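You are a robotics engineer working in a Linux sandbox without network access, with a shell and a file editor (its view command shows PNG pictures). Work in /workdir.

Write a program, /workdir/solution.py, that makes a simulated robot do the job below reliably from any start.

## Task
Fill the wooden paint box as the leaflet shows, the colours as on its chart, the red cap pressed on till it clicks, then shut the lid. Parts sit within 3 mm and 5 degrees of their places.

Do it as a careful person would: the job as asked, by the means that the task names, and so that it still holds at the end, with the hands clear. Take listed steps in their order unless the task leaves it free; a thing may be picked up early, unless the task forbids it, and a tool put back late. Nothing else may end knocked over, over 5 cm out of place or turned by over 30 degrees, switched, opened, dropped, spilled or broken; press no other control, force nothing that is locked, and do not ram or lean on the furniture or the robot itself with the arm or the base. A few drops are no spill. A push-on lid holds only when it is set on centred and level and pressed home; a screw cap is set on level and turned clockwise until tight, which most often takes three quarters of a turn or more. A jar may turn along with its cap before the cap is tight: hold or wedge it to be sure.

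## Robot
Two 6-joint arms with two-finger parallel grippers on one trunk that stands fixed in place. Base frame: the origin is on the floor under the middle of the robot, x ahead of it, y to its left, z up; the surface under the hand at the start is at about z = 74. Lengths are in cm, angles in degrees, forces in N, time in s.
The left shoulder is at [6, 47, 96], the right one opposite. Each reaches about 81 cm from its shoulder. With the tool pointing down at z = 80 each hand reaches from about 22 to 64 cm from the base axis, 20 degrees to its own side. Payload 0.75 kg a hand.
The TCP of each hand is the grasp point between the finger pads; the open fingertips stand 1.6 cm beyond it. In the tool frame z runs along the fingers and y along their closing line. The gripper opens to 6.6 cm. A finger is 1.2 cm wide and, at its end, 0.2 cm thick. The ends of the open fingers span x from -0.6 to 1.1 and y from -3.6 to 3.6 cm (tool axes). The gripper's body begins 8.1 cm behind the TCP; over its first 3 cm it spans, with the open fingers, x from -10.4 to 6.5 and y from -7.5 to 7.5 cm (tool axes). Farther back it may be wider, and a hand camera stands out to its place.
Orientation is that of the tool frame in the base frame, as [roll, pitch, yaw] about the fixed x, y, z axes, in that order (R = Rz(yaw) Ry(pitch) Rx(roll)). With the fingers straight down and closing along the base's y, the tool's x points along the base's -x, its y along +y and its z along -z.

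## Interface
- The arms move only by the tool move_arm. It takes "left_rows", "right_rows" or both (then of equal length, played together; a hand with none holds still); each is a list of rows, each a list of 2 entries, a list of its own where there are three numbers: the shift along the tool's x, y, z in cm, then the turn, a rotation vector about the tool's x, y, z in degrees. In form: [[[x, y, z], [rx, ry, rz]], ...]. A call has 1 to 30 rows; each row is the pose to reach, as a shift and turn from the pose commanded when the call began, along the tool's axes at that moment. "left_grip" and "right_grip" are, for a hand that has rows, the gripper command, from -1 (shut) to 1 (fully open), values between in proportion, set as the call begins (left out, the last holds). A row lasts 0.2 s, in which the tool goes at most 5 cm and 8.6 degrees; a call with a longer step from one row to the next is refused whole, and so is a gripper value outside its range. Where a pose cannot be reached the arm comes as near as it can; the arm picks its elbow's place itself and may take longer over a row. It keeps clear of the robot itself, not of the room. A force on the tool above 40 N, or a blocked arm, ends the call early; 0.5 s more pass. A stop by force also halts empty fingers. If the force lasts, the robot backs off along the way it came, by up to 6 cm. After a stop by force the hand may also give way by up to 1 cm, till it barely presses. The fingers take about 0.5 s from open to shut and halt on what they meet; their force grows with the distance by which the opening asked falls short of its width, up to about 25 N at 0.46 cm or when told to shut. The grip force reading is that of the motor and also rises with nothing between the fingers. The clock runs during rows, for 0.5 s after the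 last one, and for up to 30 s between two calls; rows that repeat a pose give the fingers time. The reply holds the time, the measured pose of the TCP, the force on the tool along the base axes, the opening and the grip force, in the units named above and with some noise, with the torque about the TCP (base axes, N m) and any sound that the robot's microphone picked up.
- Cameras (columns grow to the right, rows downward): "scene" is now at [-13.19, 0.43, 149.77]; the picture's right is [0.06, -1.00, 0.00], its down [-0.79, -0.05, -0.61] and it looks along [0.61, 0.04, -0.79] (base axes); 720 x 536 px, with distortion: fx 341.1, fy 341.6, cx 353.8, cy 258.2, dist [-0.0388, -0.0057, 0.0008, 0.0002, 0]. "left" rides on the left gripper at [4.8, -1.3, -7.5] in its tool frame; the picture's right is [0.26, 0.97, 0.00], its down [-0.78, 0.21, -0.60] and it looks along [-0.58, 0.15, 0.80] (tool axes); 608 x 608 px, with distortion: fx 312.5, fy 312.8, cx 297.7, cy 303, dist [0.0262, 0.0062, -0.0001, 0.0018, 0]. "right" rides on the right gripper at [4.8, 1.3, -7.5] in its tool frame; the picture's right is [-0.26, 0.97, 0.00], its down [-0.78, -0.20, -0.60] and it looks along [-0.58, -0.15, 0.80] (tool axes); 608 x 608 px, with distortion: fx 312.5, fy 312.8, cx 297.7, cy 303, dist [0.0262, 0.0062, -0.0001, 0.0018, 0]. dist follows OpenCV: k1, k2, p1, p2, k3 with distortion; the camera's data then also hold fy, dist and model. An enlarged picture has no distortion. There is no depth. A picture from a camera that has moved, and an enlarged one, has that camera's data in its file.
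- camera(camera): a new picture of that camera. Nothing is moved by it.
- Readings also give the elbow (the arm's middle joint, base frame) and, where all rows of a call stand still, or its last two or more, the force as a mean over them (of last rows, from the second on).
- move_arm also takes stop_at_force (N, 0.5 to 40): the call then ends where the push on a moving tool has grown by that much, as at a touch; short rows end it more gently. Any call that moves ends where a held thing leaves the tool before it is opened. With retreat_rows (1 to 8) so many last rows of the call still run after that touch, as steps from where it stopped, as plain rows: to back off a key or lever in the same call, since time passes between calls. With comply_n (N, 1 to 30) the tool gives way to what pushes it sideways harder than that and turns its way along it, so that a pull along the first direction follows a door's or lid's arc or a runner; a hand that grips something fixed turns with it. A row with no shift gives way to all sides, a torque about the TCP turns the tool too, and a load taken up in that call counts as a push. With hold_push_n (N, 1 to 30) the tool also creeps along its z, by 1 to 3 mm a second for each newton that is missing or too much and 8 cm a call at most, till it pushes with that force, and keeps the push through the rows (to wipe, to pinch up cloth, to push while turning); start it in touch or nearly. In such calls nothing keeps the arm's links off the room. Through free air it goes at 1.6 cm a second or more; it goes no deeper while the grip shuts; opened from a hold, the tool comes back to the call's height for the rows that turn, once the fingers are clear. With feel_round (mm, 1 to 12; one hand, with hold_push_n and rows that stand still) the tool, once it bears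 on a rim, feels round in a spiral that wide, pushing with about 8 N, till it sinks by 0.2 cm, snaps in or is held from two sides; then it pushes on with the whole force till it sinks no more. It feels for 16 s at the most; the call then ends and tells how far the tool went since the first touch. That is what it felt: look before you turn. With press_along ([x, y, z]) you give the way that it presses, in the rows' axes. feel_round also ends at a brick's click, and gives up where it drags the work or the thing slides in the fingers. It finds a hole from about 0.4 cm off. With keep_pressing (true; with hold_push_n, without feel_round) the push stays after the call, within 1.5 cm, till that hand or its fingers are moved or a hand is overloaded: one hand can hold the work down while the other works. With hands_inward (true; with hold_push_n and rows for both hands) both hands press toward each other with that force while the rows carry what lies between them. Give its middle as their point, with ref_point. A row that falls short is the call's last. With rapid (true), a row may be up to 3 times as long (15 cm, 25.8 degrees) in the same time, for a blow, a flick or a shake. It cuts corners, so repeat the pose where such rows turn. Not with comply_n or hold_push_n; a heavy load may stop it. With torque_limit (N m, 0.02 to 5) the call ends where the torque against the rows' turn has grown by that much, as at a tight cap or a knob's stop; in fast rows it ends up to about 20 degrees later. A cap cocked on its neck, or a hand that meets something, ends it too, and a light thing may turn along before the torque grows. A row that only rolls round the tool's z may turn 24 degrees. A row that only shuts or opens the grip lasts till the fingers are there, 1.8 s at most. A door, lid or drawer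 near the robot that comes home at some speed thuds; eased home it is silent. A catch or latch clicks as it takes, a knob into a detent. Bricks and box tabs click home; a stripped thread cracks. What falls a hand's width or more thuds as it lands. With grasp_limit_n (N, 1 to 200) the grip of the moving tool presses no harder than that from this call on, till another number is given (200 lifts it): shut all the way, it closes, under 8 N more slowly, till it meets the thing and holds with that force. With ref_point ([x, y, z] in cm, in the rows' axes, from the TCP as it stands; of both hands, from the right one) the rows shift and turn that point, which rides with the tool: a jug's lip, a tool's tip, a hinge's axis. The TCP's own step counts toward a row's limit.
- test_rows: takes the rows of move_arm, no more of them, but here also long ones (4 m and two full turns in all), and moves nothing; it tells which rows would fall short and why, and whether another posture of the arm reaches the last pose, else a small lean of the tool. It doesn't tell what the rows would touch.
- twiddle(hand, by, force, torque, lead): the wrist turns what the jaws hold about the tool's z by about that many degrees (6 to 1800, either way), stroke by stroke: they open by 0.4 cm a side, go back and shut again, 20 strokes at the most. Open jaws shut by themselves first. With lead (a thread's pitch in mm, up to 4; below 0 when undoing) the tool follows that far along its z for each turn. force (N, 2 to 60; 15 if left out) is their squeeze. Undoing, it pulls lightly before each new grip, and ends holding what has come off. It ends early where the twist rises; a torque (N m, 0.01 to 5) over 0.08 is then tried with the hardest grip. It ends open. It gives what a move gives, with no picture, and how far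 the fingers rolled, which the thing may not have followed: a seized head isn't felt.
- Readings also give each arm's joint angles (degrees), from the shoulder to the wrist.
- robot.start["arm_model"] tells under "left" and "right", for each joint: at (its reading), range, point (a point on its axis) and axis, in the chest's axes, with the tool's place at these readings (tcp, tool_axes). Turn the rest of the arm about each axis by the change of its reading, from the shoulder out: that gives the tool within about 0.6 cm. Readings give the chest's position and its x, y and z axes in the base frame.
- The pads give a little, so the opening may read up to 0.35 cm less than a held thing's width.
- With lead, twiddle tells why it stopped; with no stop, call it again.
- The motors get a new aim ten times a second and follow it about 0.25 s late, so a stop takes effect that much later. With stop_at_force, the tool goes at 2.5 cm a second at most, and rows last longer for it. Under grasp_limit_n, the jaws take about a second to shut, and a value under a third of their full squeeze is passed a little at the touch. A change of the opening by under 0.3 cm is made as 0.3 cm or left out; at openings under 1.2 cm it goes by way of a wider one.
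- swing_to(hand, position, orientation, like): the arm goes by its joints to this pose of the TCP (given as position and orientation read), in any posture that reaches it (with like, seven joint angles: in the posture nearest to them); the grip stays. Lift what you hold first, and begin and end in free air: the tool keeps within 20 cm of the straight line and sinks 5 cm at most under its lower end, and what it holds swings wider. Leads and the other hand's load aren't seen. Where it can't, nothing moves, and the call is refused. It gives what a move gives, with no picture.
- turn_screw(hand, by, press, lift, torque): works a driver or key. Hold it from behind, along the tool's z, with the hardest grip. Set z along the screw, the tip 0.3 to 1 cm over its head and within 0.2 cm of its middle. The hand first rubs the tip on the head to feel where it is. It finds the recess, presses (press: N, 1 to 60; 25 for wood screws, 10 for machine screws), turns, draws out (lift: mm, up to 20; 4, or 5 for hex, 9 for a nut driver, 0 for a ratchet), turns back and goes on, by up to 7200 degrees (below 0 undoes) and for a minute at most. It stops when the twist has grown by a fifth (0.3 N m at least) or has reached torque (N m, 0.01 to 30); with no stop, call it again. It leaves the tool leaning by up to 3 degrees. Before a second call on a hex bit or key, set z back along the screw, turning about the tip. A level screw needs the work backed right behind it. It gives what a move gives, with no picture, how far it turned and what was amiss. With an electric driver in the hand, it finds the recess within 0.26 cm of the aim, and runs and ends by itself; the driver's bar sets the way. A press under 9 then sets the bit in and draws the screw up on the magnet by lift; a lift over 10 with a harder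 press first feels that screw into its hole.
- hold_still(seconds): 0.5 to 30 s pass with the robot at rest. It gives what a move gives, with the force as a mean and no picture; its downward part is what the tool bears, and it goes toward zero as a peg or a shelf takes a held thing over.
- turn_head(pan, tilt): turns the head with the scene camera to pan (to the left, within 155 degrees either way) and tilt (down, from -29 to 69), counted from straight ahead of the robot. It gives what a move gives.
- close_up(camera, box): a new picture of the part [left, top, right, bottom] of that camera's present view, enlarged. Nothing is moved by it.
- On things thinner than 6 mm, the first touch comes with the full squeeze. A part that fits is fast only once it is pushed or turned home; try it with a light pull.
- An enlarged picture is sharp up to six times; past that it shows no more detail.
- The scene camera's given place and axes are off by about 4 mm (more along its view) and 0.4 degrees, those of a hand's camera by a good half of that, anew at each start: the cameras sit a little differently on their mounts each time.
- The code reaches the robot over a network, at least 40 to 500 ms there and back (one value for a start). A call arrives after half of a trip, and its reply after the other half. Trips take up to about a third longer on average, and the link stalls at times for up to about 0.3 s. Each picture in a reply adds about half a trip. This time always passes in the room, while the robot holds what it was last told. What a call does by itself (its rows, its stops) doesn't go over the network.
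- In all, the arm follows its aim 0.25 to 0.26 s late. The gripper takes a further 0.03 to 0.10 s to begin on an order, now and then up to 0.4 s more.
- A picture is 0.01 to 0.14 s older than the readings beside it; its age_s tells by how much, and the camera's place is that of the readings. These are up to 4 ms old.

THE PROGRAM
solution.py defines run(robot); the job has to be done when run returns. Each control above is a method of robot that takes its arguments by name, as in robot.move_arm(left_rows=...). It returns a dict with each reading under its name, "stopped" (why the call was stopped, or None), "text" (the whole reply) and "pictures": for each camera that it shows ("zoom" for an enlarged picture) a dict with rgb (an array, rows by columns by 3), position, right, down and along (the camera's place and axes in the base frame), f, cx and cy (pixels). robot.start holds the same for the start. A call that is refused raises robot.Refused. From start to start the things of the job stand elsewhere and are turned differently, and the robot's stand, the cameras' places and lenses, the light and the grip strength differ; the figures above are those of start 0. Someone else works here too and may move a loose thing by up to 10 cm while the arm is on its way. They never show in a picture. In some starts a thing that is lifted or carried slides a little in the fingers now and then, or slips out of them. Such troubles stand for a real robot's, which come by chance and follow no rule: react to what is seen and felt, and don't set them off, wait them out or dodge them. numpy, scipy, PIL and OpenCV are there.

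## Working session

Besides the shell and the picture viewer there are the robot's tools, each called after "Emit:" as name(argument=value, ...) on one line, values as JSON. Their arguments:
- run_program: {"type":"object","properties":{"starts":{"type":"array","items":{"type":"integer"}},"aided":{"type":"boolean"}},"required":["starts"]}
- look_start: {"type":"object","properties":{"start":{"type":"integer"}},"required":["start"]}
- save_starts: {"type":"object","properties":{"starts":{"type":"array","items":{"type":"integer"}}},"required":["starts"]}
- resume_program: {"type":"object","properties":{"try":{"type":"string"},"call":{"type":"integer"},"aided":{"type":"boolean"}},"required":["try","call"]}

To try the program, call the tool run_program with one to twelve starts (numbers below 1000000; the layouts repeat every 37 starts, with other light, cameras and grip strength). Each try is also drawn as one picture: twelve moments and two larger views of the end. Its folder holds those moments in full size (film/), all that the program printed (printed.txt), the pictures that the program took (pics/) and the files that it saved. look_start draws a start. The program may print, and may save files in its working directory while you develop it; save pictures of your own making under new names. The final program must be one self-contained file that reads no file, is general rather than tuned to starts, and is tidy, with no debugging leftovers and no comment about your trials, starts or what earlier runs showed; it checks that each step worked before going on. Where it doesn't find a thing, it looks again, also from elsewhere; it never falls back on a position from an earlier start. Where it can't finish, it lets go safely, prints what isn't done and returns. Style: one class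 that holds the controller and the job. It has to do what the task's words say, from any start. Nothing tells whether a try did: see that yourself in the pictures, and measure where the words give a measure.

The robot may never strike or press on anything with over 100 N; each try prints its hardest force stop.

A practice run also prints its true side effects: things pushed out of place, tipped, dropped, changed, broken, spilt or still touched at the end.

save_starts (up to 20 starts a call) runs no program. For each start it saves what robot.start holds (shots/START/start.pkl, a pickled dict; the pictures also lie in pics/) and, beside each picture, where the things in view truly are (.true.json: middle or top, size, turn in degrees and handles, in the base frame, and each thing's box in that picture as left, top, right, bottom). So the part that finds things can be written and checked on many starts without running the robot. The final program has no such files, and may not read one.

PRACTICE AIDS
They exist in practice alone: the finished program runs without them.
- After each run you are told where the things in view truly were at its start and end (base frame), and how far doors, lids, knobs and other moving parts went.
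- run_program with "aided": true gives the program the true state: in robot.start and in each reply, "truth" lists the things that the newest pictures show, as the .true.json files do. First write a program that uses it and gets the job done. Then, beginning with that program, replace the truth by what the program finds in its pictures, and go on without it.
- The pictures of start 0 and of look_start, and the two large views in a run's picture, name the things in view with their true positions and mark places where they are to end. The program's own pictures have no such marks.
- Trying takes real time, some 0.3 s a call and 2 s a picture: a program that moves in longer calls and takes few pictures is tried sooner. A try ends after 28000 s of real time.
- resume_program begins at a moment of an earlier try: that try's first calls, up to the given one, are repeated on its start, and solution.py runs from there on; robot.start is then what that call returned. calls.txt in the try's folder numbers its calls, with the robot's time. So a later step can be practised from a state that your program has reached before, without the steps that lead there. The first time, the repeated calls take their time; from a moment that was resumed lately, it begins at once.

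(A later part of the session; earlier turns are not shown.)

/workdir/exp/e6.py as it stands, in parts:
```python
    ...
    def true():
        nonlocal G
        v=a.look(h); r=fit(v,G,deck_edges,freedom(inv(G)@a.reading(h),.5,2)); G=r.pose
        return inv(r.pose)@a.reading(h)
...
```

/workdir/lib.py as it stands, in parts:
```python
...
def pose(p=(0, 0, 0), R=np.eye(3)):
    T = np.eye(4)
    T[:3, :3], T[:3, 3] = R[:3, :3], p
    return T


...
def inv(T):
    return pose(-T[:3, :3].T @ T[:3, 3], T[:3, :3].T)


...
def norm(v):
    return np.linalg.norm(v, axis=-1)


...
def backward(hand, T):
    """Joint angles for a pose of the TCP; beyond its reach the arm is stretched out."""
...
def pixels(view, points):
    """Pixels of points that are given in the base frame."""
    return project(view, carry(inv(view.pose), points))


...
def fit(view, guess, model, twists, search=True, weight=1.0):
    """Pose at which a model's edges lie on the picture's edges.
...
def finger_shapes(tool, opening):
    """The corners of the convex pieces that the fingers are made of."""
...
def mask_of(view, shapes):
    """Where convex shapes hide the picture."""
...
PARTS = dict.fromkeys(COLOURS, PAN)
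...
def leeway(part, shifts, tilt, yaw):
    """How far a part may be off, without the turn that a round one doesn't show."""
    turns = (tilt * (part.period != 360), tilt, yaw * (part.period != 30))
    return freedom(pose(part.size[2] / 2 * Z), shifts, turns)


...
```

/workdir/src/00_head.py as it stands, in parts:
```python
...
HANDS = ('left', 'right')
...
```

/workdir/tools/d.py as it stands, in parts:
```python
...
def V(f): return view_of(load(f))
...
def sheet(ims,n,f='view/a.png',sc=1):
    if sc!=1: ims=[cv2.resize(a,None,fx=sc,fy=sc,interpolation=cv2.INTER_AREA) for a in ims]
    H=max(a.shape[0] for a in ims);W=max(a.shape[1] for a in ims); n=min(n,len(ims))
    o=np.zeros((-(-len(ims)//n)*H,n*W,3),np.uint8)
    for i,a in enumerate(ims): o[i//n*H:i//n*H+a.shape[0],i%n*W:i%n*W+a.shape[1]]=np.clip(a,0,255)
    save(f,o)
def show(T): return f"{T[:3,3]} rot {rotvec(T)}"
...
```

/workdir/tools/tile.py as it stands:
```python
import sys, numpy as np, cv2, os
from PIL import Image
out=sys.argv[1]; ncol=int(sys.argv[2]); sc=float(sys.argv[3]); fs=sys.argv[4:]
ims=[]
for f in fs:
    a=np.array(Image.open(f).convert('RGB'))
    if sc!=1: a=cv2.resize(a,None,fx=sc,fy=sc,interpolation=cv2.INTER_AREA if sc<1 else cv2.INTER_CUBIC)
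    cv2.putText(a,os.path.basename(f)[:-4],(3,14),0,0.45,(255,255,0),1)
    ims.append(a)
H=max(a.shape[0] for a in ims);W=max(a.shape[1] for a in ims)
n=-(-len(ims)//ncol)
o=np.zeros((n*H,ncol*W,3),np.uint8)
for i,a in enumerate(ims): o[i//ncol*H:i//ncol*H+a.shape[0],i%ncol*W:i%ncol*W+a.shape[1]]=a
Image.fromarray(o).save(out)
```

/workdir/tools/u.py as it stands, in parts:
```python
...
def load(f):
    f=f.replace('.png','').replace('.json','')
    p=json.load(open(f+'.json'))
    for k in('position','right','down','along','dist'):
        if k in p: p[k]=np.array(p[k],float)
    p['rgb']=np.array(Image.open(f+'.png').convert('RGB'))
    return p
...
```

View /workdir/view/a.png

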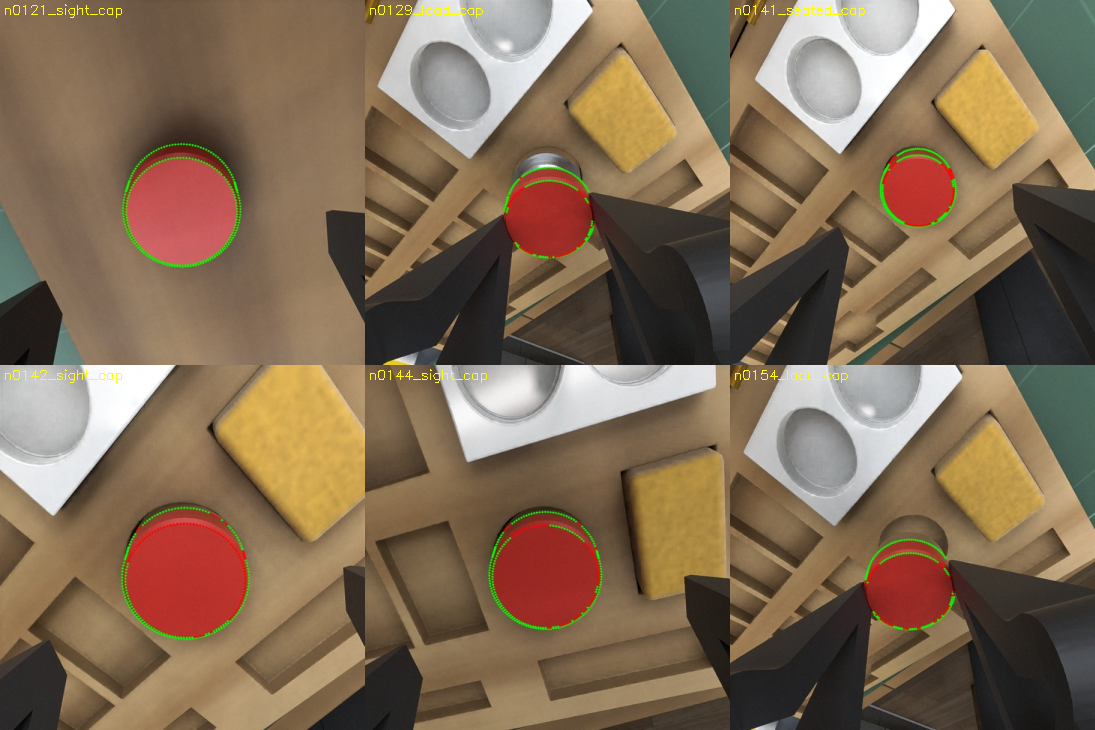

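```bash
cd /workdir && sed -n 128,140p runs/022_start36/calls.txt | cut -c1-400; grep -h -i heard runs/*/calls.txt runs/*/log.txt runs/*/printed.txt | cut -c1-200 | sort | uniq -c | head; python3 - <<'E'
import json,glob
t=json.load(open(glob.glob('shots/36/pics/*scene*.true.json')[0]))
print(type(t))
for x in (t if isinstance(t,list) else t.get('things',t)):
    if any(k in json.dumps(x) for k in ('cap','pot','box','leaf')): print(json.dumps(x)[:600])
E
```

```text
128 230.9 s move_arm
129 231.0 s close_up
130 232.1 s move_arm
131 232.9 s move_arm
132 237.3 s move_arm
133 237.4 s camera
134 239.2 s move_arm
135 240.6 s move_arm
136 242.0 s move_arm
137 242.8 s move_arm
138 244.1 s move_arm
139 245.5 s move_arm
140 246.5 s move_arm
      1  437.3 #222 press cap [-0.01 -0.02  0.11] [ 0.5 -0.4  0.4] , -30.0] chest position: [-0.01, 0.0, 95.99] chest axes: [[1.0, 0.0, 0.0002], [0.0, 1.0, -0.0001], [-0.0002, 0.0001, 1.0]] head pan, tilt: [-
      1  487.1 #257 SOUND heard: thud
      1  677.3 #320 press cap [-0.53 -0.04  0.21] [-1.3 -3.1 -3.8]  turn about the tool's z of: [50.0, -300.0] chest position: [-0.01, 0.01, 95.99] chest axes: [[1.0, 0.0, 0.0001], [0.0, 1.0, -0.0001], [-0.00
<class 'dict'>
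{"name": "wooden paint box", "centre": [44.7, -13.2, 74.8], "size": [27.0, 15.0, 1.7], "yaw": -89.0, "tilt": 0, "foot_top_z": [74.0, 75.7], "box": [340, 220, 452, 274]}
{"name": "yellow paint pan", "centre": [41.1, 9.6, 75.2], "size": [2.4, 3.8, 1.7], "yaw": -94.0, "tilt": 0, "foot_top_z": [74.4, 76.1], "box": [300, 251, 311, 267]}
{"name": "orange paint pan", "centre": [66.1, 29.1, 74.8], "size": [2.4, 3.8, 1.7], "yaw": 61.0, "tilt": 0, "foot_top_z": [74.0, 75.7], "box": [235, 185, 249, 200]}
{"name": "red paint pan", "centre": [54.8, 9.0, 75.2], "size": [2.4, 3.8, 1.7], "yaw": -90.0, "tilt": 0, "foot_top_z": [74.4, 76.1], "box": [304, 211, 314, 225]}
{"name": "pink paint pan", "centre": [41.3, 15.4, 75.2], "size": [2.4, 3.8, 1.7], "yaw": -95.0, "tilt": 0, "foot_top_z": [74.4, 76.1], "box": [276, 251, 289, 267]}
{"name": "purple paint pan", "centre": [55.3, 20.6, 75.2], "size": [2.4, 3.8, 1.7], "yaw": -97.0, "tilt": 0, "foot_top_z": [74.4, 76.1], "box": [261, 212, 273, 226]}
{"name": "blue paint pan", "centre": [63.1, 17.3, 75.2], "size": [2.4, 3.8, 1.7], "yaw": 58.0, "tilt": 0, "foot_top_z": [74.4, 76.1], "box": [273, 191, 289, 205]}
{"name": "teal paint pan", "centre": [48.2, 15.1, 75.2], "size": [2.4, 3.8, 1.7], "yaw": -90.0, "tilt": 0, "foot_top_z": [74.4, 76.1], "box": [280, 231, 291, 245]}
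{"name": "green paint pan", "centre": [48.0, 9.3, 75.2], "size": [2.4, 3.8, 1.7], "yaw": -92.0, "tilt": 0, "foot_top_z": [74.4, 76.1], "box": [302, 231, 313, 245]}
{"name": "beige paint pan", "centre": [61.7, 8.7, 75.2], "size": [2.4, 3.8, 1.7], "yaw": -88.0, "tilt": 0, "foot_top_z": [74.4, 76.1], "box": [306, 193, 315, 207]}
{"name": "brown paint pan", "centre": [48.4, 20.9, 75.2], "size": [2.4, 3.8, 1.7], "yaw": -92.0, "tilt": 0, "foot_top_z": [74.4, 76.1], "box": [257, 231, 269, 245]}
{"name": "grey paint pan", "centre": [55.1, 14.8, 75.2], "size": [2.4, 3.8, 1.7], "yaw": -86.0, "tilt": 0, "foot_top_z": [74.4, 76.1], "box": [283, 211, 293, 226]}
{"name": "black paint pan", "centre": [41.5, 21.2, 75.2], "size": [2.4, 3.8, 1.7], "yaw": -96.0, "tilt": 0, "foot_top_z": [74.4, 76.1], "box": [252, 251, 266, 267]}
{"name": "mixing dish", "centre": [50.0, -35.0, 75.6], "size": [6.6, 3.8, 1.7], "yaw": -90.0, "tilt": 0, "foot_top_z": [74.8, 76.5], "box": [459, 218, 488, 234]}
{"name": "lifting pad", "centre": [44.9, -52.0, 74.9], "size": [2.6, 3.8, 1.9], "yaw": -42.0, "tilt": 0, "foot_top_z": [74.0, 75.9], "box": [530, 232, 549, 248]}
{"name": "water pot", "centre": [39.5, -39.7, 75.8], "size": [3.2, 3.2, 2.0], "yaw": -63.0, "tilt": 0, "foot_top_z": [74.8, 76.8], "box": [493, 250, 508, 264]}
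```

```bash
cd /workdir && ls pics view tools exp; ls start0 start0/pics
```

```text
exp:
arm.py
base.py
blob.py
cal.pkl
common.py
e10.py
e11.py
e12.py
e13.py
e14.py
e2.py
e3.py
e4.py
e5.py
e6.py
e7.py
e8.py
e9.py

pics:

tools:
blob.sh
build.sh
d.py
off.py
sheet.py
tile.py
u.py

view:
a.png
b.png
s33.png
s8.png
s9.png
sheet0.png
sheet1.png
sheet2.png
sheet3.png
sheet4.png
start0:
pics

start0/pics:
000_left.json
000_left.png
000_right.json
000_right.png
000_scene.json
000_scene.png
```

```bash
cd /workdir && grep -h -i heard runs/*/log.txt | cut -c150-500; python3 - <<'E'
import json,glob
t=json.load(open(glob.glob('shots/36/pics/*scene*.true.json')[0]))
print(t.keys())
for k,v in t.items():
    if isinstance(v,list):
        for x in v:
            if 'pan' not in x.get('name',''): print(json.dumps(x)[:500])
    else: print(k,str(v)[:600])
E
```

```text
0.0001], [-0.0002, 0.0001, 1.0]] head pan, tilt: [-6.7, 54.1] heard: snap stops so far: 3, the hardest at 40 N [-4.3, -4.1, 14.3]
s: [[1.0, 0.0, 0.0001], [0.0, 1.0, -0.0001], [-0.0001, 0.0001, 1.0]] head pan, tilt: [-13.4, 54.3] heard: snap [-6.7, -3.6, 14.5]
dict_keys(['time_s', 'things'])
time_s 0.0
{"name": "wooden paint box", "centre": [44.7, -13.2, 74.8], "size": [27.0, 15.0, 1.7], "yaw": -89.0, "tilt": 0, "foot_top_z": [74.0, 75.7], "box": [340, 220, 452, 274]}
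{"name": "mixing dish", "centre": [50.0, -35.0, 75.6], "size": [6.6, 3.8, 1.7], "yaw": -90.0, "tilt": 0, "foot_top_z": [74.8, 76.5], "box": [459, 218, 488, 234]}
{"name": "lifting pad", "centre": [44.9, -52.0, 74.9], "size": [2.6, 3.8, 1.9], "yaw": -42.0, "tilt": 0, "foot_top_z": [74.0, 75.9], "box": [530, 232, 549, 248]}
{"name": "water pot", "centre": [39.5, -39.7, 75.8], "size": [3.2, 3.2, 2.0], "yaw": -63.0, "tilt": 0, "foot_top_z": [74.8, 76.8], "box": [493, 250, 508, 264]}
```

```bash
cd /workdir && awk '/PLAN vial/{f=1} f' runs/022_start36/log.txt | cut -c1-150 | head -40; head -30 runs/022_start12/log.txt | grep -v slide | cut -c1-150;  grep -A9 -m1 'PLAN pot' runs/022_start12/log.txt | cut -c1-150; python3 tools/tile.py view/a.png 3 0.6 runs/022_start36/n0206_load_vial.jpg runs/022_start36/n0206_box_box.jpg runs/022_start36/n0227_box_box.jpg runs/022_start33/n0308_box_box.jpg runs/022_start12/n0073_sight_pot.jpg runs/022_start12/n0078_sight_pot.jpg
```

```text
 321.8 #194 PLAN vial right az 180 lean -0 cost 0.7 stage None
 332.1 #197 sight vial [ 0.04 -0.1   0.36] [-0.   0.1 -0.5] met 0.85 n 314
 333.7 #199 sight vial [0.   0.01 0.01] [-0.  0. -0.] met 0.83 n 305
 336.7 #202 grip vial [ 0.06  0.01 -0.01] [-0.1  0.   0. ]
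 343.1 #206 load vial [-0.04  0.    0.11] [ 0.   0.1 -0.1] met 0.84 n 236
 343.1 #206 box box [0.05 0.04 0.16] [-0.  -0.   0.1] met 0.51 n 85
 343.1 #206 ERR vial the box is not where it was
 348.4 #209 load vial [-0.    0.    0.02] [0.  0.1 0. ] met 0.79 n 222
 359.4 #217 PLAN vial right az 180 lean -0 cost 0.6 stage None
 365.8 #219 sight vial [-0.01 -0.14  0.35] [-0.   0.1 -0.2] met 0.84 n 309
 367.4 #221 sight vial [0.02 0.01 0.01] [-0.  0. -0.] met 0.84 n 310
 369.7 #223 grip vial [ 0.08 -0.05 -0.03] [ 0.2 -0.1  0. ]
 376.1 #227 load vial [0.03 0.   0.09] [-0.  -0.1  0. ] met 0.82 n 232
 376.1 #227 box box [ 0.02 -0.01  0.03] [ 0.   0.1 -0.1] met 0.56 n 96
 376.1 #227 ERR vial the box is not where it was
 381.0 #230 load vial [-0.    0.    0.02] [-0.   0.1 -0. ] met 0.78 n 220
 392.4 #238 PLAN vial right az 180 lean -0 cost 0.6 stage None
 398.9 #240 sight vial [-0.01 -0.17  0.42] [0.  0.1 0. ] met 0.85 n 312
 400.0 #242 sight vial [ 0.01 -0.01 -0.01] [-0.  0. -0.] met 0.84 n 309
 403.6 #246 grip vial [ 0.05 -0.12  0.02] [ 0.3 -0.1 -0. ]
 410.5 #250 load vial [-0.01  0.   -0.01] [-0.  -0.1 -0.3] met 0.80 n 229
 410.5 #250 box box [ 0.05 -0.03  0.  ] [-0.   0.1 -0.2] met 0.59 n 99
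 410.5 #250 ERR vial the box is not where it was
 410.5 #250 FAILED the vial could not be put in
 416.8 #253 load vial [-0.    0.    0.02] [0.  0.1 0. ] met 0.78 n 222
 423.8 #258 PLAN brush right az 0 lean 7 cost 2.9 stage None
 431.5 #261 sight brush [-0.2  -0.44  0.68] [ 0.  -0.1  0.8] met 0.83 n 181
 432.7 #263 sight brush [ 0.   -0.03  0.04] [-0.   0.1  0. ] met 0.79 n 173
 438.1 #269 grip brush [-0.02 -0.14  0.04] [ 0.3 -0.1  0.1]
 447.5 #273 load brush [-0.04  0.    0.02] [-0.  -0.1 -0.3] met 0.66 n 103
 447.5 #273 box box [-0.03 -0.02 -0.02] [-0.1 -0.1 -0.1] met 0.81 n 346
 453.5 #275 seat brush (-1, -1) corner [-0.28 -0.06 -0.75] rot [0.1 0.1 0.3] F [7.1, 11.2, -0.2] w 1.04
 458.0 #281 box box [0.18 0.02 0.01] [ 0.1  0.  -0.3] met 0.83 n 585
 458.0 #281 seated brush [-0.02 -0.    0.03] [-0.   0.   0.1] met 1.00 n 16
 475.6 #287 tab right 25.247029232527403 3.17
 478.3 #289 lid right [-0.19  0.04  0.12] [-0.4 -0.1 -0. ] 3.2
 480.9 #290 lid right [-0.1   0.06  0.19] [-0.3  0.1  0. ] 3.2
 483.5 #291 lid right [-0.35  0.05  0.07] [-0.4  0.2  0.4] 3.2
 486.1 #292 lid right [-0.08  0.03  0.08] [-0.2  0.2  0.2] 3.2
 487.1 #293 lid right [-0.14  0.03  0.02] [ 0.   0.2 -0.2] 3.2
  10.0 #6 room box [58.74 -2.28 75.7 ] [  0.    0.  172.8] {'front': np.float64(36.000000000000036), 'right': np.float64(-17.95129921389185), 'left': 
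  90.5 #48 survey missing []
  90.5 #48 goals box [(np.float64(15.7), array([45. , -2.6]), -95), (np.float64(13.0), array([45. ,  1.3]), -95), (np.float64(10.9), array([45. , -0.8
 114.5 #50 box box [ 0.06 -0.08 -0.06] [-0.  -0.   0.1] met 0.83 n 409
 119.0 #54 stroke left [10.95 -5.2   1.  ] [11.2 -5.2 -0.6] 4.6 21
 142.0 #71 got box [45.14 -0.21 75.7 ] [  -0.    -0.  -130.6] [45.   -0.02 75.7 ] [  -0.   -0. -125.]
 142.0 #71 PLAN pot right az 150 lean -7 cost 0.9 stage None
 150.8 #73 sight pot [ 0.14 -0.4  -0.53] [-1.2  0.4  0. ] met 0.43 n 211
 150.8 #73 ERR pot the pot is not where it was
 157.2 #76 PLAN pot right az 150 lean -7 cost 0.9 stage None
 166.2 #78 sight pot [ 0.38 -0.22 -0.96] [0.3 0.1 0. ] met 0.42 n 207
 166.2 #78 ERR pot the pot is not where it was
 172.6 #81 PLAN pot right az 150 lean -7 cost 0.9 stage None
 181.7 #83 sight pot [ 0.4  -0.23 -1.05] [0.3 0.3 0. ] met 0.42 n 205
 181.7 #83 ERR pot the pot is not where it was
 181.7 #83 FAILED the pot could not be put in
 181.7 #83 PLAN pad right az 90 lean -0 cost 0.5 stage None
 193.1 #86 sight pad [ 0.73  0.01 -0.43] [0.1 0.4 0.7] met 0.99 n 187
 194.7 #88 sight pad [ 0.03  0.03 -0.03] [ 0.1 -0.6  0. ] met 0.93 n 174
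 142.0 #71 PLAN pot right az 150 lean -7 cost 0.9 stage None
 150.8 #73 sight pot [ 0.14 -0.4  -0.53] [-1.2  0.4  0. ] met 0.43 n 211
 150.8 #73 ERR pot the pot is not where it was
 157.2 #76 PLAN pot right az 150 lean -7 cost 0.9 stage None
 166.2 #78 sight pot [ 0.38 -0.22 -0.96] [0.3 0.1 0. ] met 0.42 n 207
 166.2 #78 ERR pot the pot is not where it was
 172.6 #81 PLAN pot right az 150 lean -7 cost 0.9 stage None
 181.7 #83 sight pot [ 0.4  -0.23 -1.05] [0.3 0.3 0. ] met 0.42 n 205
 181.7 #83 ERR pot the pot is not where it was
 181.7 #83 FAILED the pot could not be put in
```

View /workdir/view/a.png

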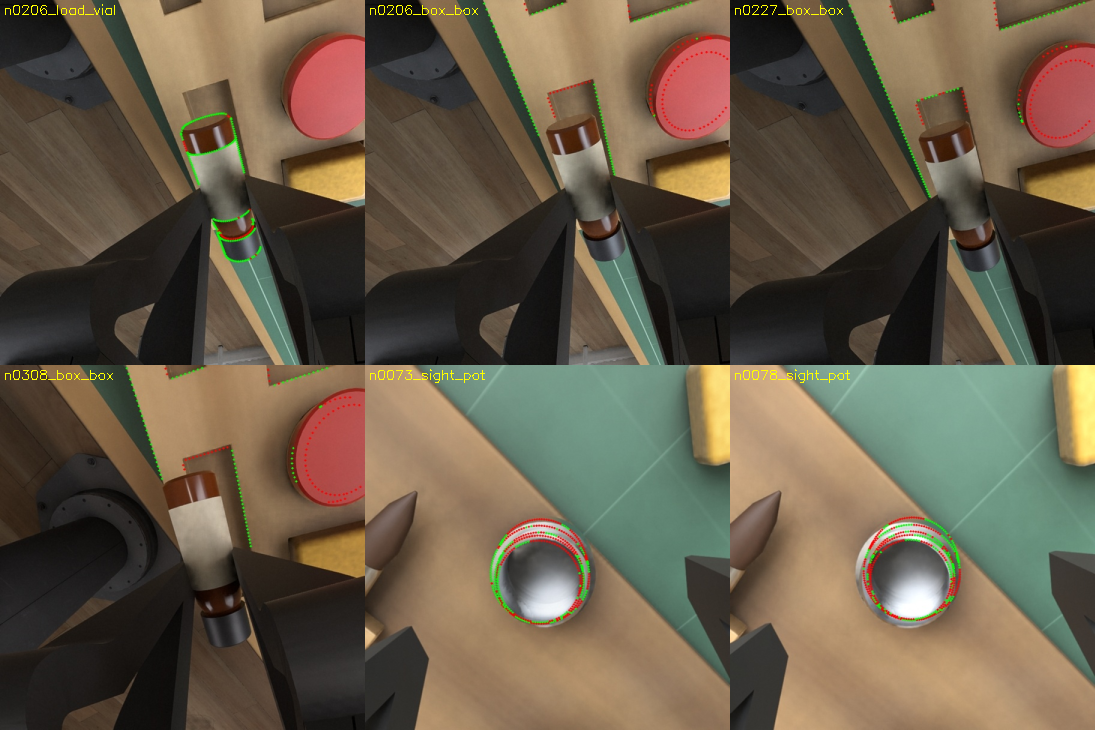

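```bash
cd /workdir && cat > tools/notes.py <<'E'
from d import *
def notes(run):
    """(kind,name,view,guess,fit,box,placed,openings) of a run; views are matched to the pictures by their pose"""
    out=[]; f=open(f'runs/{run}/notes.pkl','rb')
    while True:
        try: out.append(pickle.load(f))
        except EOFError: break
    return out
def pics(run):
    return [(f[:-5],json.load(open(f))) for f in sorted(glob.glob(f'runs/{run}/pics/*.json')) if 'true' not in f]
def view_for(run,note,st,P=None):
    kind,name,meta,guess,fp,box,placed,op=note
    for f,js in (P or pics(run)):
        if abs(js['f']-meta['focal'][0])<1e-3 and abs(js['cx']-meta['centre'][0])<1e-3:
            v=V(f)
            for hand in HANDS:
                q=backward(hand,v.pose@inv(st['arms'][hand].camera))
                if np.abs(q-meta['angles']).max()<1e-3:
                    vars(v).update(meta); v.hand=hand; v.hidden=mask_of(v,finger_shapes(v.tool,op[hand])); v.file=f; return v
def state(run): return pickle.load(open(sorted(glob.glob(f'runs/{run}/state_*'),key=lambda f:int(f.split('state_')[1].split('_')[0]))[0],'rb'))
E
cat > /tmp/t1.py <<'E'
import sys; sys.path[:0]=['/workdir/tools']
from notes import *
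ims=[]
for run in ('022_start12','022_start36','022_start33','022_start8'):
    st=state(run); P=pics(run)
    for n in notes(run):
        if n[0]=='sight' and n[1]=='pot':
            v=view_for(run,n,st,P); print(run,v.file,show(n[3]),show(n[4]))
            uv=pixels(v,n[4][:3,3]+Z); r=int(2.6*v.focal[0]/norm(v.pose[:3,3]-n[4][:3,3]))
            c=cv2.getRectSubPix(v.image,(2*r,2*r),tuple(map(float,uv))); ims.append(cv2.resize(c,(360,360),interpolation=cv2.INTER_CUBIC))
sheet(ims,3)
E
python3 /tmp/t1.py
```

```text
022_start12 runs/022_start12/pics/091_zoom [ 59.19 -36.61  74.51] rot [  0.   0. 180.] [ 59.05 -36.21  73.98] rot [ -0.67  -1.81 179.99]
022_start12 runs/022_start12/pics/097_zoom [ 59.22 -36.6   74.5 ] rot [  0.   0. 180.] [ 58.84 -36.38  73.53] rot [ -0.2    0.46 180.  ]
022_start12 runs/022_start12/pics/103_zoom [ 59.23 -36.6   74.49] rot [  0.   0. 180.] [ 58.83 -36.37  73.44] rot [ -0.45   0.54 180.  ]
022_start36 runs/022_start36/pics/079_zoom [ 38.93 -39.23  74.44] rot [0. 0. 0.] [ 38.7  -39.13  74.9 ] rot [-0.21 -0.7   0.  ]
022_start36 runs/022_start36/pics/082_zoom [ 38.7  -39.13  74.9 ] rot [-0.21 -0.7   0.  ] [ 38.69 -39.15  74.88] rot [-0.23 -0.72 -0.  ]
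022_start33 runs/022_start33/pics/166_zoom [ 60.33 -31.69  74.5 ] rot [  -0.   -0. -150.] [ 59.98 -31.61  74.95] rot [  -0.03   -0.04 -150.  ]
022_start33 runs/022_start33/pics/168_zoom [ 59.98 -31.61  74.95] rot [  -0.03   -0.04 -150.  ] [ 59.99 -31.61  74.94] rot [   0.33   -0.19 -150.  ]
022_start8 runs/022_start8/pics/132_zoom [ 30.44 -43.76  74.47] rot [  0.   0. 150.] [ 30.88 -44.23  74.2 ] rot [ -0.17  -0.56 150.  ]
022_start8 runs/022_start8/pics/134_zoom [ 30.88 -44.23  74.2 ] rot [ -0.17  -0.56 150.  ] [ 30.89 -44.23  74.18] rot [ -0.06  -0.23 150.  ]
```

View /workdir/view/a.png

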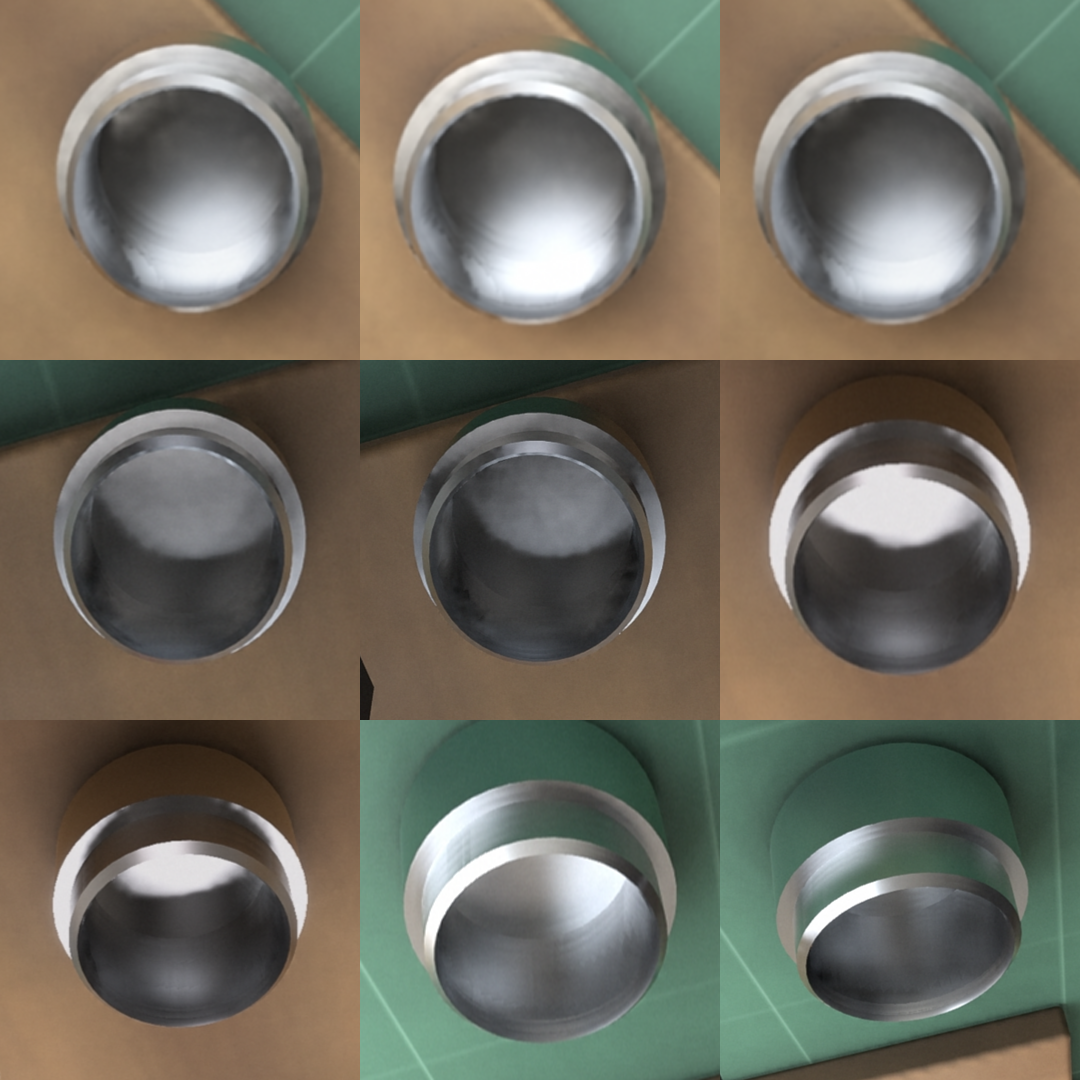

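```bash
cd /workdir && cat > /tmp/t2.py <<'E'
import sys; sys.path[:0]=['/workdir/tools']
from notes import *
rng=np.random.default_rng(0)
for run in ('022_start12','022_start36','022_start33','022_start8'):
    st=state(run); P=pics(run); seen=set()
    for n in notes(run):
        if n[0]=='sight' and abs(n[3][2,3]-74.5)<.1 and (n[1] not in seen or n[1]=='pot'):
            seen.add(n[1]); v=view_for(run,n,st,P); part=PARTS[n[1]]; g=n[3]
            sight=np.array([-13,0,150.])-g[:3,3]; sight/=sight[2]
            t=time.time(); out=[]
            for dz in (0,.4,-.4):
                f=fit(v,pose(dz*sight)@g,part.edges,leeway(part,(.35,.35,.2),1,4))
                out.append('%.2f %s'%(f.met,f.pose[:3,3].round(2)))
            print(run[-2:],n[1],n[4][:3,3].round(2),'|',' | '.join(out),'%.2fs'%(time.time()-t))
E
python3 /tmp/t2.py
```

```text
12 pot [ 59.05 -36.21  73.98] | 0.78 [ 59.09 -36.5   74.82] | 0.78 [ 59.09 -36.5   74.83] | 0.59 [ 58.79 -36.06  73.62] 0.35s
12 pot [ 58.84 -36.38  73.53] | 0.76 [ 59.09 -36.52  74.84] | 0.77 [ 59.09 -36.52  74.85] | 0.42 [ 58.85 -36.39  73.56] 0.33s
12 pot [ 58.83 -36.37  73.44] | 0.75 [ 59.09 -36.53  74.82] | 0.74 [ 59.09 -36.53  74.83] | 0.56 [ 58.76 -36.07  73.62] 0.35s
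12 pad [ 58.06 -44.2   74.02] | 0.99 [ 58.06 -44.2   74.02] | 0.61 [ 57.97 -44.48  74.12] | 0.99 [ 58.06 -44.2   74.02] 0.21s
12 dish [ 51.84 -28.35  74.78] | 0.81 [ 51.84 -28.35  74.78] | 0.84 [ 51.84 -28.35  74.78] | 0.82 [ 51.84 -28.35  74.78] 0.30s
12 vial [ 56.73 -24.01  74.75] | 0.77 [ 56.73 -24.01  74.75] | 0.77 [ 56.73 -24.01  74.75] | 0.77 [ 56.73 -24.01  74.75] 0.35s
12 brush [ 63.24 -27.98  75.17] | 0.73 [ 63.24 -27.94  75.11] | 0.75 [ 63.24 -27.97  75.15] | 0.67 [ 63.25 -28.22  75.1 ] 0.28s
36 pot [ 38.7  -39.13  74.9 ] | 0.87 [ 38.7  -39.13  74.9 ] | 0.87 [ 38.7  -39.13  74.9 ] | 0.87 [ 38.7  -39.13  74.9 ] 0.36s
36 pad [ 44.21 -51.42  74.11] | 0.95 [ 44.21 -51.42  74.11] | 0.95 [ 44.21 -51.42  74.11] | 0.96 [ 44.21 -51.42  74.11] 0.23s
36 dish [ 49.11 -34.31  74.78] | 0.87 [ 49.11 -34.31  74.77] | 0.86 [ 49.11 -34.31  74.78] | 0.86 [ 49.11 -34.31  74.77] 0.37s
36 cap [ 48.15 -42.95  75.07] | 1.00 [ 48.15 -42.95  75.07] | 1.00 [ 48.15 -42.95  75.07] | 1.00 [ 48.15 -42.95  75.07] 0.28s
36 vial [ 56.31 -34.34  74.85] | 0.85 [ 56.31 -34.34  74.85] | 0.85 [ 56.31 -34.34  74.85] | 0.85 [ 56.31 -34.34  74.85] 0.33s
36 brush [ 62.73 -38.31  75.23] | 0.80 [ 62.74 -38.3   75.17] | 0.83 [ 62.73 -38.31  75.22] | 0.70 [ 62.75 -38.27  75.03] 0.27s
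33 pot [ 59.98 -31.61  74.95] | 0.71 [ 59.99 -31.61  74.94] | 0.72 [ 59.98 -31.61  74.94] | 0.71 [ 59.99 -31.61  74.93] 0.37s
33 pad [ 55.52 -39.72  73.98] | 0.11 [ 55.82 -39.34  74.6 ] | 0.12 [ 56.12 -39.24  74.97] | 0.19 [ 56.73 -40.03  73.99] 0.23s
33 dish [ 54.56 -24.84  74.82] | 0.85 [ 54.56 -24.84  74.82] | 0.85 [ 54.56 -24.84  74.82] | 0.85 [ 54.56 -24.84  74.82] 0.34s
33 cap [ 44.4  -31.57  75.12] | 0.98 [ 44.4  -31.57  75.12] | 0.98 [ 44.4  -31.57  75.12] | 0.98 [ 44.4  -31.57  75.12] 0.29s
33 vial [ 61.75 -24.78  74.88] | 0.78 [ 61.75 -24.78  74.88] | 0.78 [ 61.75 -24.78  74.88] | 0.78 [ 61.75 -24.77  74.88] 0.35s
t8 pot [ 30.88 -44.23  74.2 ] | 0.54 [ 30.87 -44.15  74.04] | 0.22 [ 31.28 -43.81  74.98] | 0.73 [ 30.88 -44.23  74.19] 0.35s
t8 pad [ 29.36 -28.56  74.91] | 0.91 [ 29.36 -28.57  74.91] | 0.91 [ 29.36 -28.56  74.91] | 0.95 [ 29.35 -28.57  74.9 ] 0.23s
t8 dish [ 40.66 -25.21  74.89] | 0.82 [ 40.66 -25.21  74.89] | 0.82 [ 40.66 -25.21  74.89] | 0.82 [ 40.66 -25.21  74.89] 0.33s
t8 vial [ 47.82 -25.15  74.85] | 0.85 [ 47.82 -25.15  74.85] | 0.85 [ 47.82 -25.15  74.85] | 0.85 [ 47.82 -25.15  74.84] 0.32s
```

```bash
cd /workdir && head -40 runs/022_start8/log.txt | cut -c1-220; grep -c . runs/022_start8/log.txt; ls runs/022_start8/n00*box* | head -12
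```

```text
   9.1 #6 room box [49.7  -1.08 75.7 ] [  0.    0.  115.3] {'front': np.float64(25.666666666666686), 'right': np.float64(-19.411762534184156), 'left': np.float64(17.25490413248277)}
  78.8 #47 survey missing []
  78.8 #47 goals box [(np.float64(6.3), array([37., -3.]), -95), (np.float64(5.4), array([37. ,  2.2]), -95), (np.float64(5.9), array([37. , -2.2]), -110), (np.float64(5.7), array([37.,  1.]), -110), (np.float64(6.1), ar
 106.6 #49 box box [-0.75 -0.33  1.05] [-0.2  1.8 -0.4] met 0.80 n 544
 112.1 #51 got box [49.7  -1.08 75.7 ] [  0.    0.  115.3] [37.    2.15 75.7 ] [ -0.  -0. -95.]
 118.6 #53 box box [-0.64 -0.27  0.92] [-0.2  1.6 -0.4] met 0.82 n 562
 123.0 #58 stroke left [ 3.23 -5.2   1.1 ] [ 3.2  -5.2  -0.52] 4.6 37
 133.8 #64 got box [49.69 -1.08 75.7 ] [  0.    0.  115.4] [37.    2.15 75.7 ] [ -0.  -0. -95.]
 140.2 #66 box box [-0.73 -0.32  1.02] [-0.2  1.8 -0.4] met 0.81 n 561
 145.7 #68 got box [49.69 -1.08 75.7 ] [  0.    0.  115.4] [37.    2.15 75.7 ] [ -0.  -0. -95.]
 152.1 #70 box box [-0.95 -0.44  1.38] [-0.5  1.9 -0.4] met 0.84 n 573
 157.6 #72 got box [49.69 -1.08 75.7 ] [  0.    0.  115.4] [37.    2.15 75.7 ] [ -0.  -0. -95.]
 164.0 #74 box box [-0.7  -0.31  0.96] [-0.2  1.7 -0.4] met 0.80 n 541
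 169.5 #76 got box [49.69 -1.08 75.7 ] [  0.    0.  115.4] [37.    2.15 75.7 ] [ -0.  -0. -95.]
 175.9 #78 box box [-0.61 -0.27  0.88] [-0.2  1.5 -0.3] met 0.82 n 545
 180.8 #83 stroke left [ 3.23 -5.2   1.1 ] [ 3.2  -5.2  -0.52] 4.6 37
 195.8 #89 got box [49.09  0.93 75.7 ] [  0.    0.  119.1] [37.    2.15 75.7 ] [ -0.  -0. -95.]
 202.4 #91 box box [ 0.75  0.3  -0.25] [-0.2  0.1 -0.6] met 0.26 n 174
 207.9 #93 got box [49.09  0.93 75.7 ] [  0.    0.  119.1] [37.    2.15 75.7 ] [ -0.  -0. -95.]
 214.5 #95 box box [ 0.71  0.31 -0.26] [-0.1  0.1 -0.6] met 0.28 n 186
 220.1 #97 got box [49.09  0.93 75.7 ] [  0.    0.  119.1] [37.    2.15 75.7 ] [ -0.  -0. -95.]
 226.7 #99 box box [ 0.64  0.26 -0.13] [-0.2  0.3 -0.6] met 0.27 n 178
 232.2 #101 got box [49.09  0.93 75.7 ] [  0.    0.  119.1] [37.    2.15 75.7 ] [ -0.  -0. -95.]
 238.9 #103 box box [0.59 0.19 0.04] [-0.1  0.3 -0.7] met 0.26 n 176
 244.9 #105 got box [49.09  0.93 75.7 ] [  0.    0.  119.1] [37.    2.15 75.7 ] [ -0.  -0. -95.]
 244.9 #105 PLAN pot right az 120 lean 30 cost 6.7 stage None
 252.4 #107 sight pot [-0.61  0.19 -0.28] [-0.4  0.  -0. ] met 0.72 n 308
 253.6 #109 sight pot [-0.01 -0.01 -0.01] [ 0.3 -0.   0. ] met 0.69 n 289
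 258.8 #115 grip pot [-0.06  0.01 -0.01] [-0.1  0.1 -0.1]
 273.1 #119 load pot [-0.06  0.07 -0.12] [ 0.1  0.3 -0. ] met 0.65 n 205
 273.1 #119 box box [0.05 0.03 0.05] [0.2 0.  0. ] met 0.88 n 407
 280.1 #123 seat pot (-1, -1) corner [-1.27 -0.85 -0.12] rot [-0.5  0.1 -1.1] F [2.3, -0.3, 3.2] w 3.04
 281.2 #125 load pot [ 0.01 -0.02  0.04] [-0.4 -0.2  0. ] met 0.64 n 204
 281.2 #125 box box [-0.02  0.01 -0.02] [0.1 0.  0. ] met 0.85 n 380
 287.7 #128 seat pot (-1, -1) corner [-0.11 -0.11 -0.66] rot [-0.1  0.2  0.3] F [11.6, 13.8, -0.8] w 3.04
 292.9 #133 box box [ 0.06  0.02 -0.  ] [-0.1 -0.1 -0.3] met 0.84 n 545
 292.9 #133 seated pot [-0.01 -0.01  0.03] [ 1.  1. -0.] met 0.86 n 295
 292.9 #133 PLAN pad right az 0 lean -15 cost 12.7 stage [ 30.57 -15.62]
 307.9 #136 sight pad [-0.01  0.06  0.39] [ 0.2 -0.3  0.2] met 0.91 n 172
 308.9 #138 sight pad [ 0.02 -0.01  0.01] [-0.1  0.1  0. ] met 0.90 n 170
131
runs/022_start8/n0049_box_box.jpg
runs/022_start8/n0053_box_box.jpg
runs/022_start8/n0066_box_box.jpg
runs/022_start8/n0070_box_box.jpg
runs/022_start8/n0074_box_box.jpg
runs/022_start8/n0078_box_box.jpg
runs/022_start8/n0091_box_box.jpg
runs/022_start8/n0095_box_box.jpg
runs/022_start8/n0099_box_box.jpg
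```

```bash
cd /workdir && python3 tools/tile.py view/a.png 2 0.85 runs/022_start8/n0049_box_box.jpg runs/022_start8/n0091_box_box.jpg runs/017_start8/$(ls runs/017_start8 | grep box_box | head -1) runs/022_start8/pics/$(ls runs/022_start8/pics | grep zoom.png | head -1); python3 - <<'E'
import sys; sys.path[:0]=['/workdir/tools']
from notes import *
for run in ('022_start8','017_start8','022_start33','022_start12','022_start36'):
    try: st=state(run)
    except Exception as e: print(run,e); continue
    for h in HANDS: print(run,h,st['arms'][h].errors.round(2),show(st['arms'][h].mount))
for n in notes('022_start8')[:8]: print(n[0],n[2]['angles'].round(1),n[2]['tool'][:3,3])
E
grep -v slide runs/017_start8/log.txt | head -20 | cut -c1-170
```

```text
022_start8 left [ 1.05  0.75 -0.14 -5.26  3.4   5.23  1.12 -0.57  0.16  0.27  0.07 -0.19  0.08  0.04  0.04  0.29 -0.22 -0.02] [-0.23  0.04  0.15] rot [ 0.03  0.01 -0.04]
022_start8 right [-0.19  0.05 -0.17  0.86 -0.41 -0.27  0.39 -0.37  0.02 -0.12  0.02  0.17  0.14  0.06  0.   -0.21  0.04 -0.  ] [-0.42 -0.21  0.37] rot [-0.03 -0.01  0.11]
017_start8 list index out of range
022_start33 left [ 1.13  0.   -0.12 -3.32 -0.61 -2.82 -0.66  0.1  -0.13  0.16  0.17  0.06  0.12  0.06 -0.01 -0.1  -0.07  0.01] [-0.11 -0.12  0.06] rot [-0.02 -0.08  0.1 ]
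022_start33 right [ 0.53 -0.1  -0.44 -1.24 -0.63  2.79 -0.81  0.22 -0.31 -0.15  0.31 -0.2   0.07 -0.04 -0.03  0.16  0.03  0.01] [-0.28  0.21  0.06] rot [-0.08 -0.19  0.05]
022_start12 left [-0.6  -0.21 -0.19  2.06  1.99  3.13  1.39 -0.07  0.01 -0.36  0.41 -0.22  0.05  0.07 -0.01 -0.01  0.07 -0.01] [ 0.08 -0.15 -0.22] rot [-0.05  0.    0.08]
022_start12 right [-1.19  0.27 -0.5   2.95 -2.59 -1.46 -0.27 -0.22  0.18  0.26  0.15 -0.1   0.12 -0.08 -0.05  0.21 -0.03 -0.01] [-0.05  0.22  0.08] rot [-0.23 -0.02  0.17]
022_start36 left [ 0.41 -0.16 -0.16 -1.61 -1.47  2.27 -1.84  0.38 -0.26  0.    0.11  0.19  0.07  0.06 -0.03 -0.07  0.09 -0.01] [-0.2   0.02  0.18] rot [ 0.01 -0.05 -0.  ]
022_start36 right [ 0.65  0.21  0.02 -0.24  0.65 -2.22 -0.41  0.26  0.19 -0.07 -0.19 -0.12  0.05 -0.03 -0.   -0.06  0.03 -0.01] [ 0.22  0.08 -0.3 ] rot [-0.04 -0.03 -0.01]
box [ 40.4  62.3  35.7   9.   68.7 -29.1] [53.    4.24 80.25]
box [ 40.8  63.   34.8   8.9  69.6 -28.8] [52.66  4.07 79.87]
box [ 40.8  62.5  35.7   9.   69.1 -28.9] [52.65  4.09 80.04]
box [ 40.6  62.9  34.2   9.   69.6 -29. ] [53.03  4.02 80.37]
box [ 40.5  62.3  35.8   9.   69.  -28.9] [52.84  4.28 80.16]
box [ 40.5  62.6  35.4   8.8  69.5 -29. ] [52.84  4.34 80.1 ]
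box [ 40.7  64.3  31.3   8.5  70.7 -24.9] [53.31  3.78 80.42]
box [ 40.6  64.7  30.5   8.6  71.1 -24.9] [53.49  3.8  80.49]Traceback (most recent call last):
  File "/workdir/tools/tile.py", line 6, in <module>
    a=np.array(Image.open(f).convert('RGB'))
               ~~~~~~~~~~^^^
    fp = builtins.open(filename, "rb")
IsADirectoryError: [Errno 21] Is a directory: 'runs/017_start8/'
grep: runs/017_start8/log.txt: No such file or directory
```

```bash
cd /workdir && ls runs/022_start8/pics | head -120 | grep png | tr '\n' ' '; python3 tools/tile.py view/a.png 2 0.85 runs/022_start8/n0049_box_box.jpg runs/022_start8/n0091_box_box.jpg runs/022_start8/pics/$(ls runs/022_start8/pics | grep zoom.png | head -1)
```

```text
000_left.png 000_right.png 000_scene.png 006_zoom.png 007_scene.png 010_left.png 012_left.png 015_left.png 017_left.png 020_left.png 022_left.png 025_left.png 028_zoom.png 031_right.png 033_right.png 036_right.png 038_right.png 041_right.png 043_right.png 046_right.png 048_zoom.png 049_zoom.png 051_zoom.png 052_zoom.png 053_zoom.png 054_zoom.png 055_zoom.png 056_zoom.png 057_zoom.png 058_zoom.png 061_left.png 063_zoom.png 066_left.png 079_zoom.png 081_left.png 084_zoom.png 086_left.png 089_zoom.png 091_left.png 094_zoom.png 096_left.png 109_zoom.png 112_left.png 114_zoom.png 117_left.png 119_zoom.png 122_left.png 124_zoom.png 127_left.png 129_zoom.png 132_zoom.png 134_zoom.png 145_zoom.png 151_zoom.png 160_zoom.png 164_zoom.png 166_zoom.png 176_zoom.png 186_zoom.png 188_zoom.png 
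```

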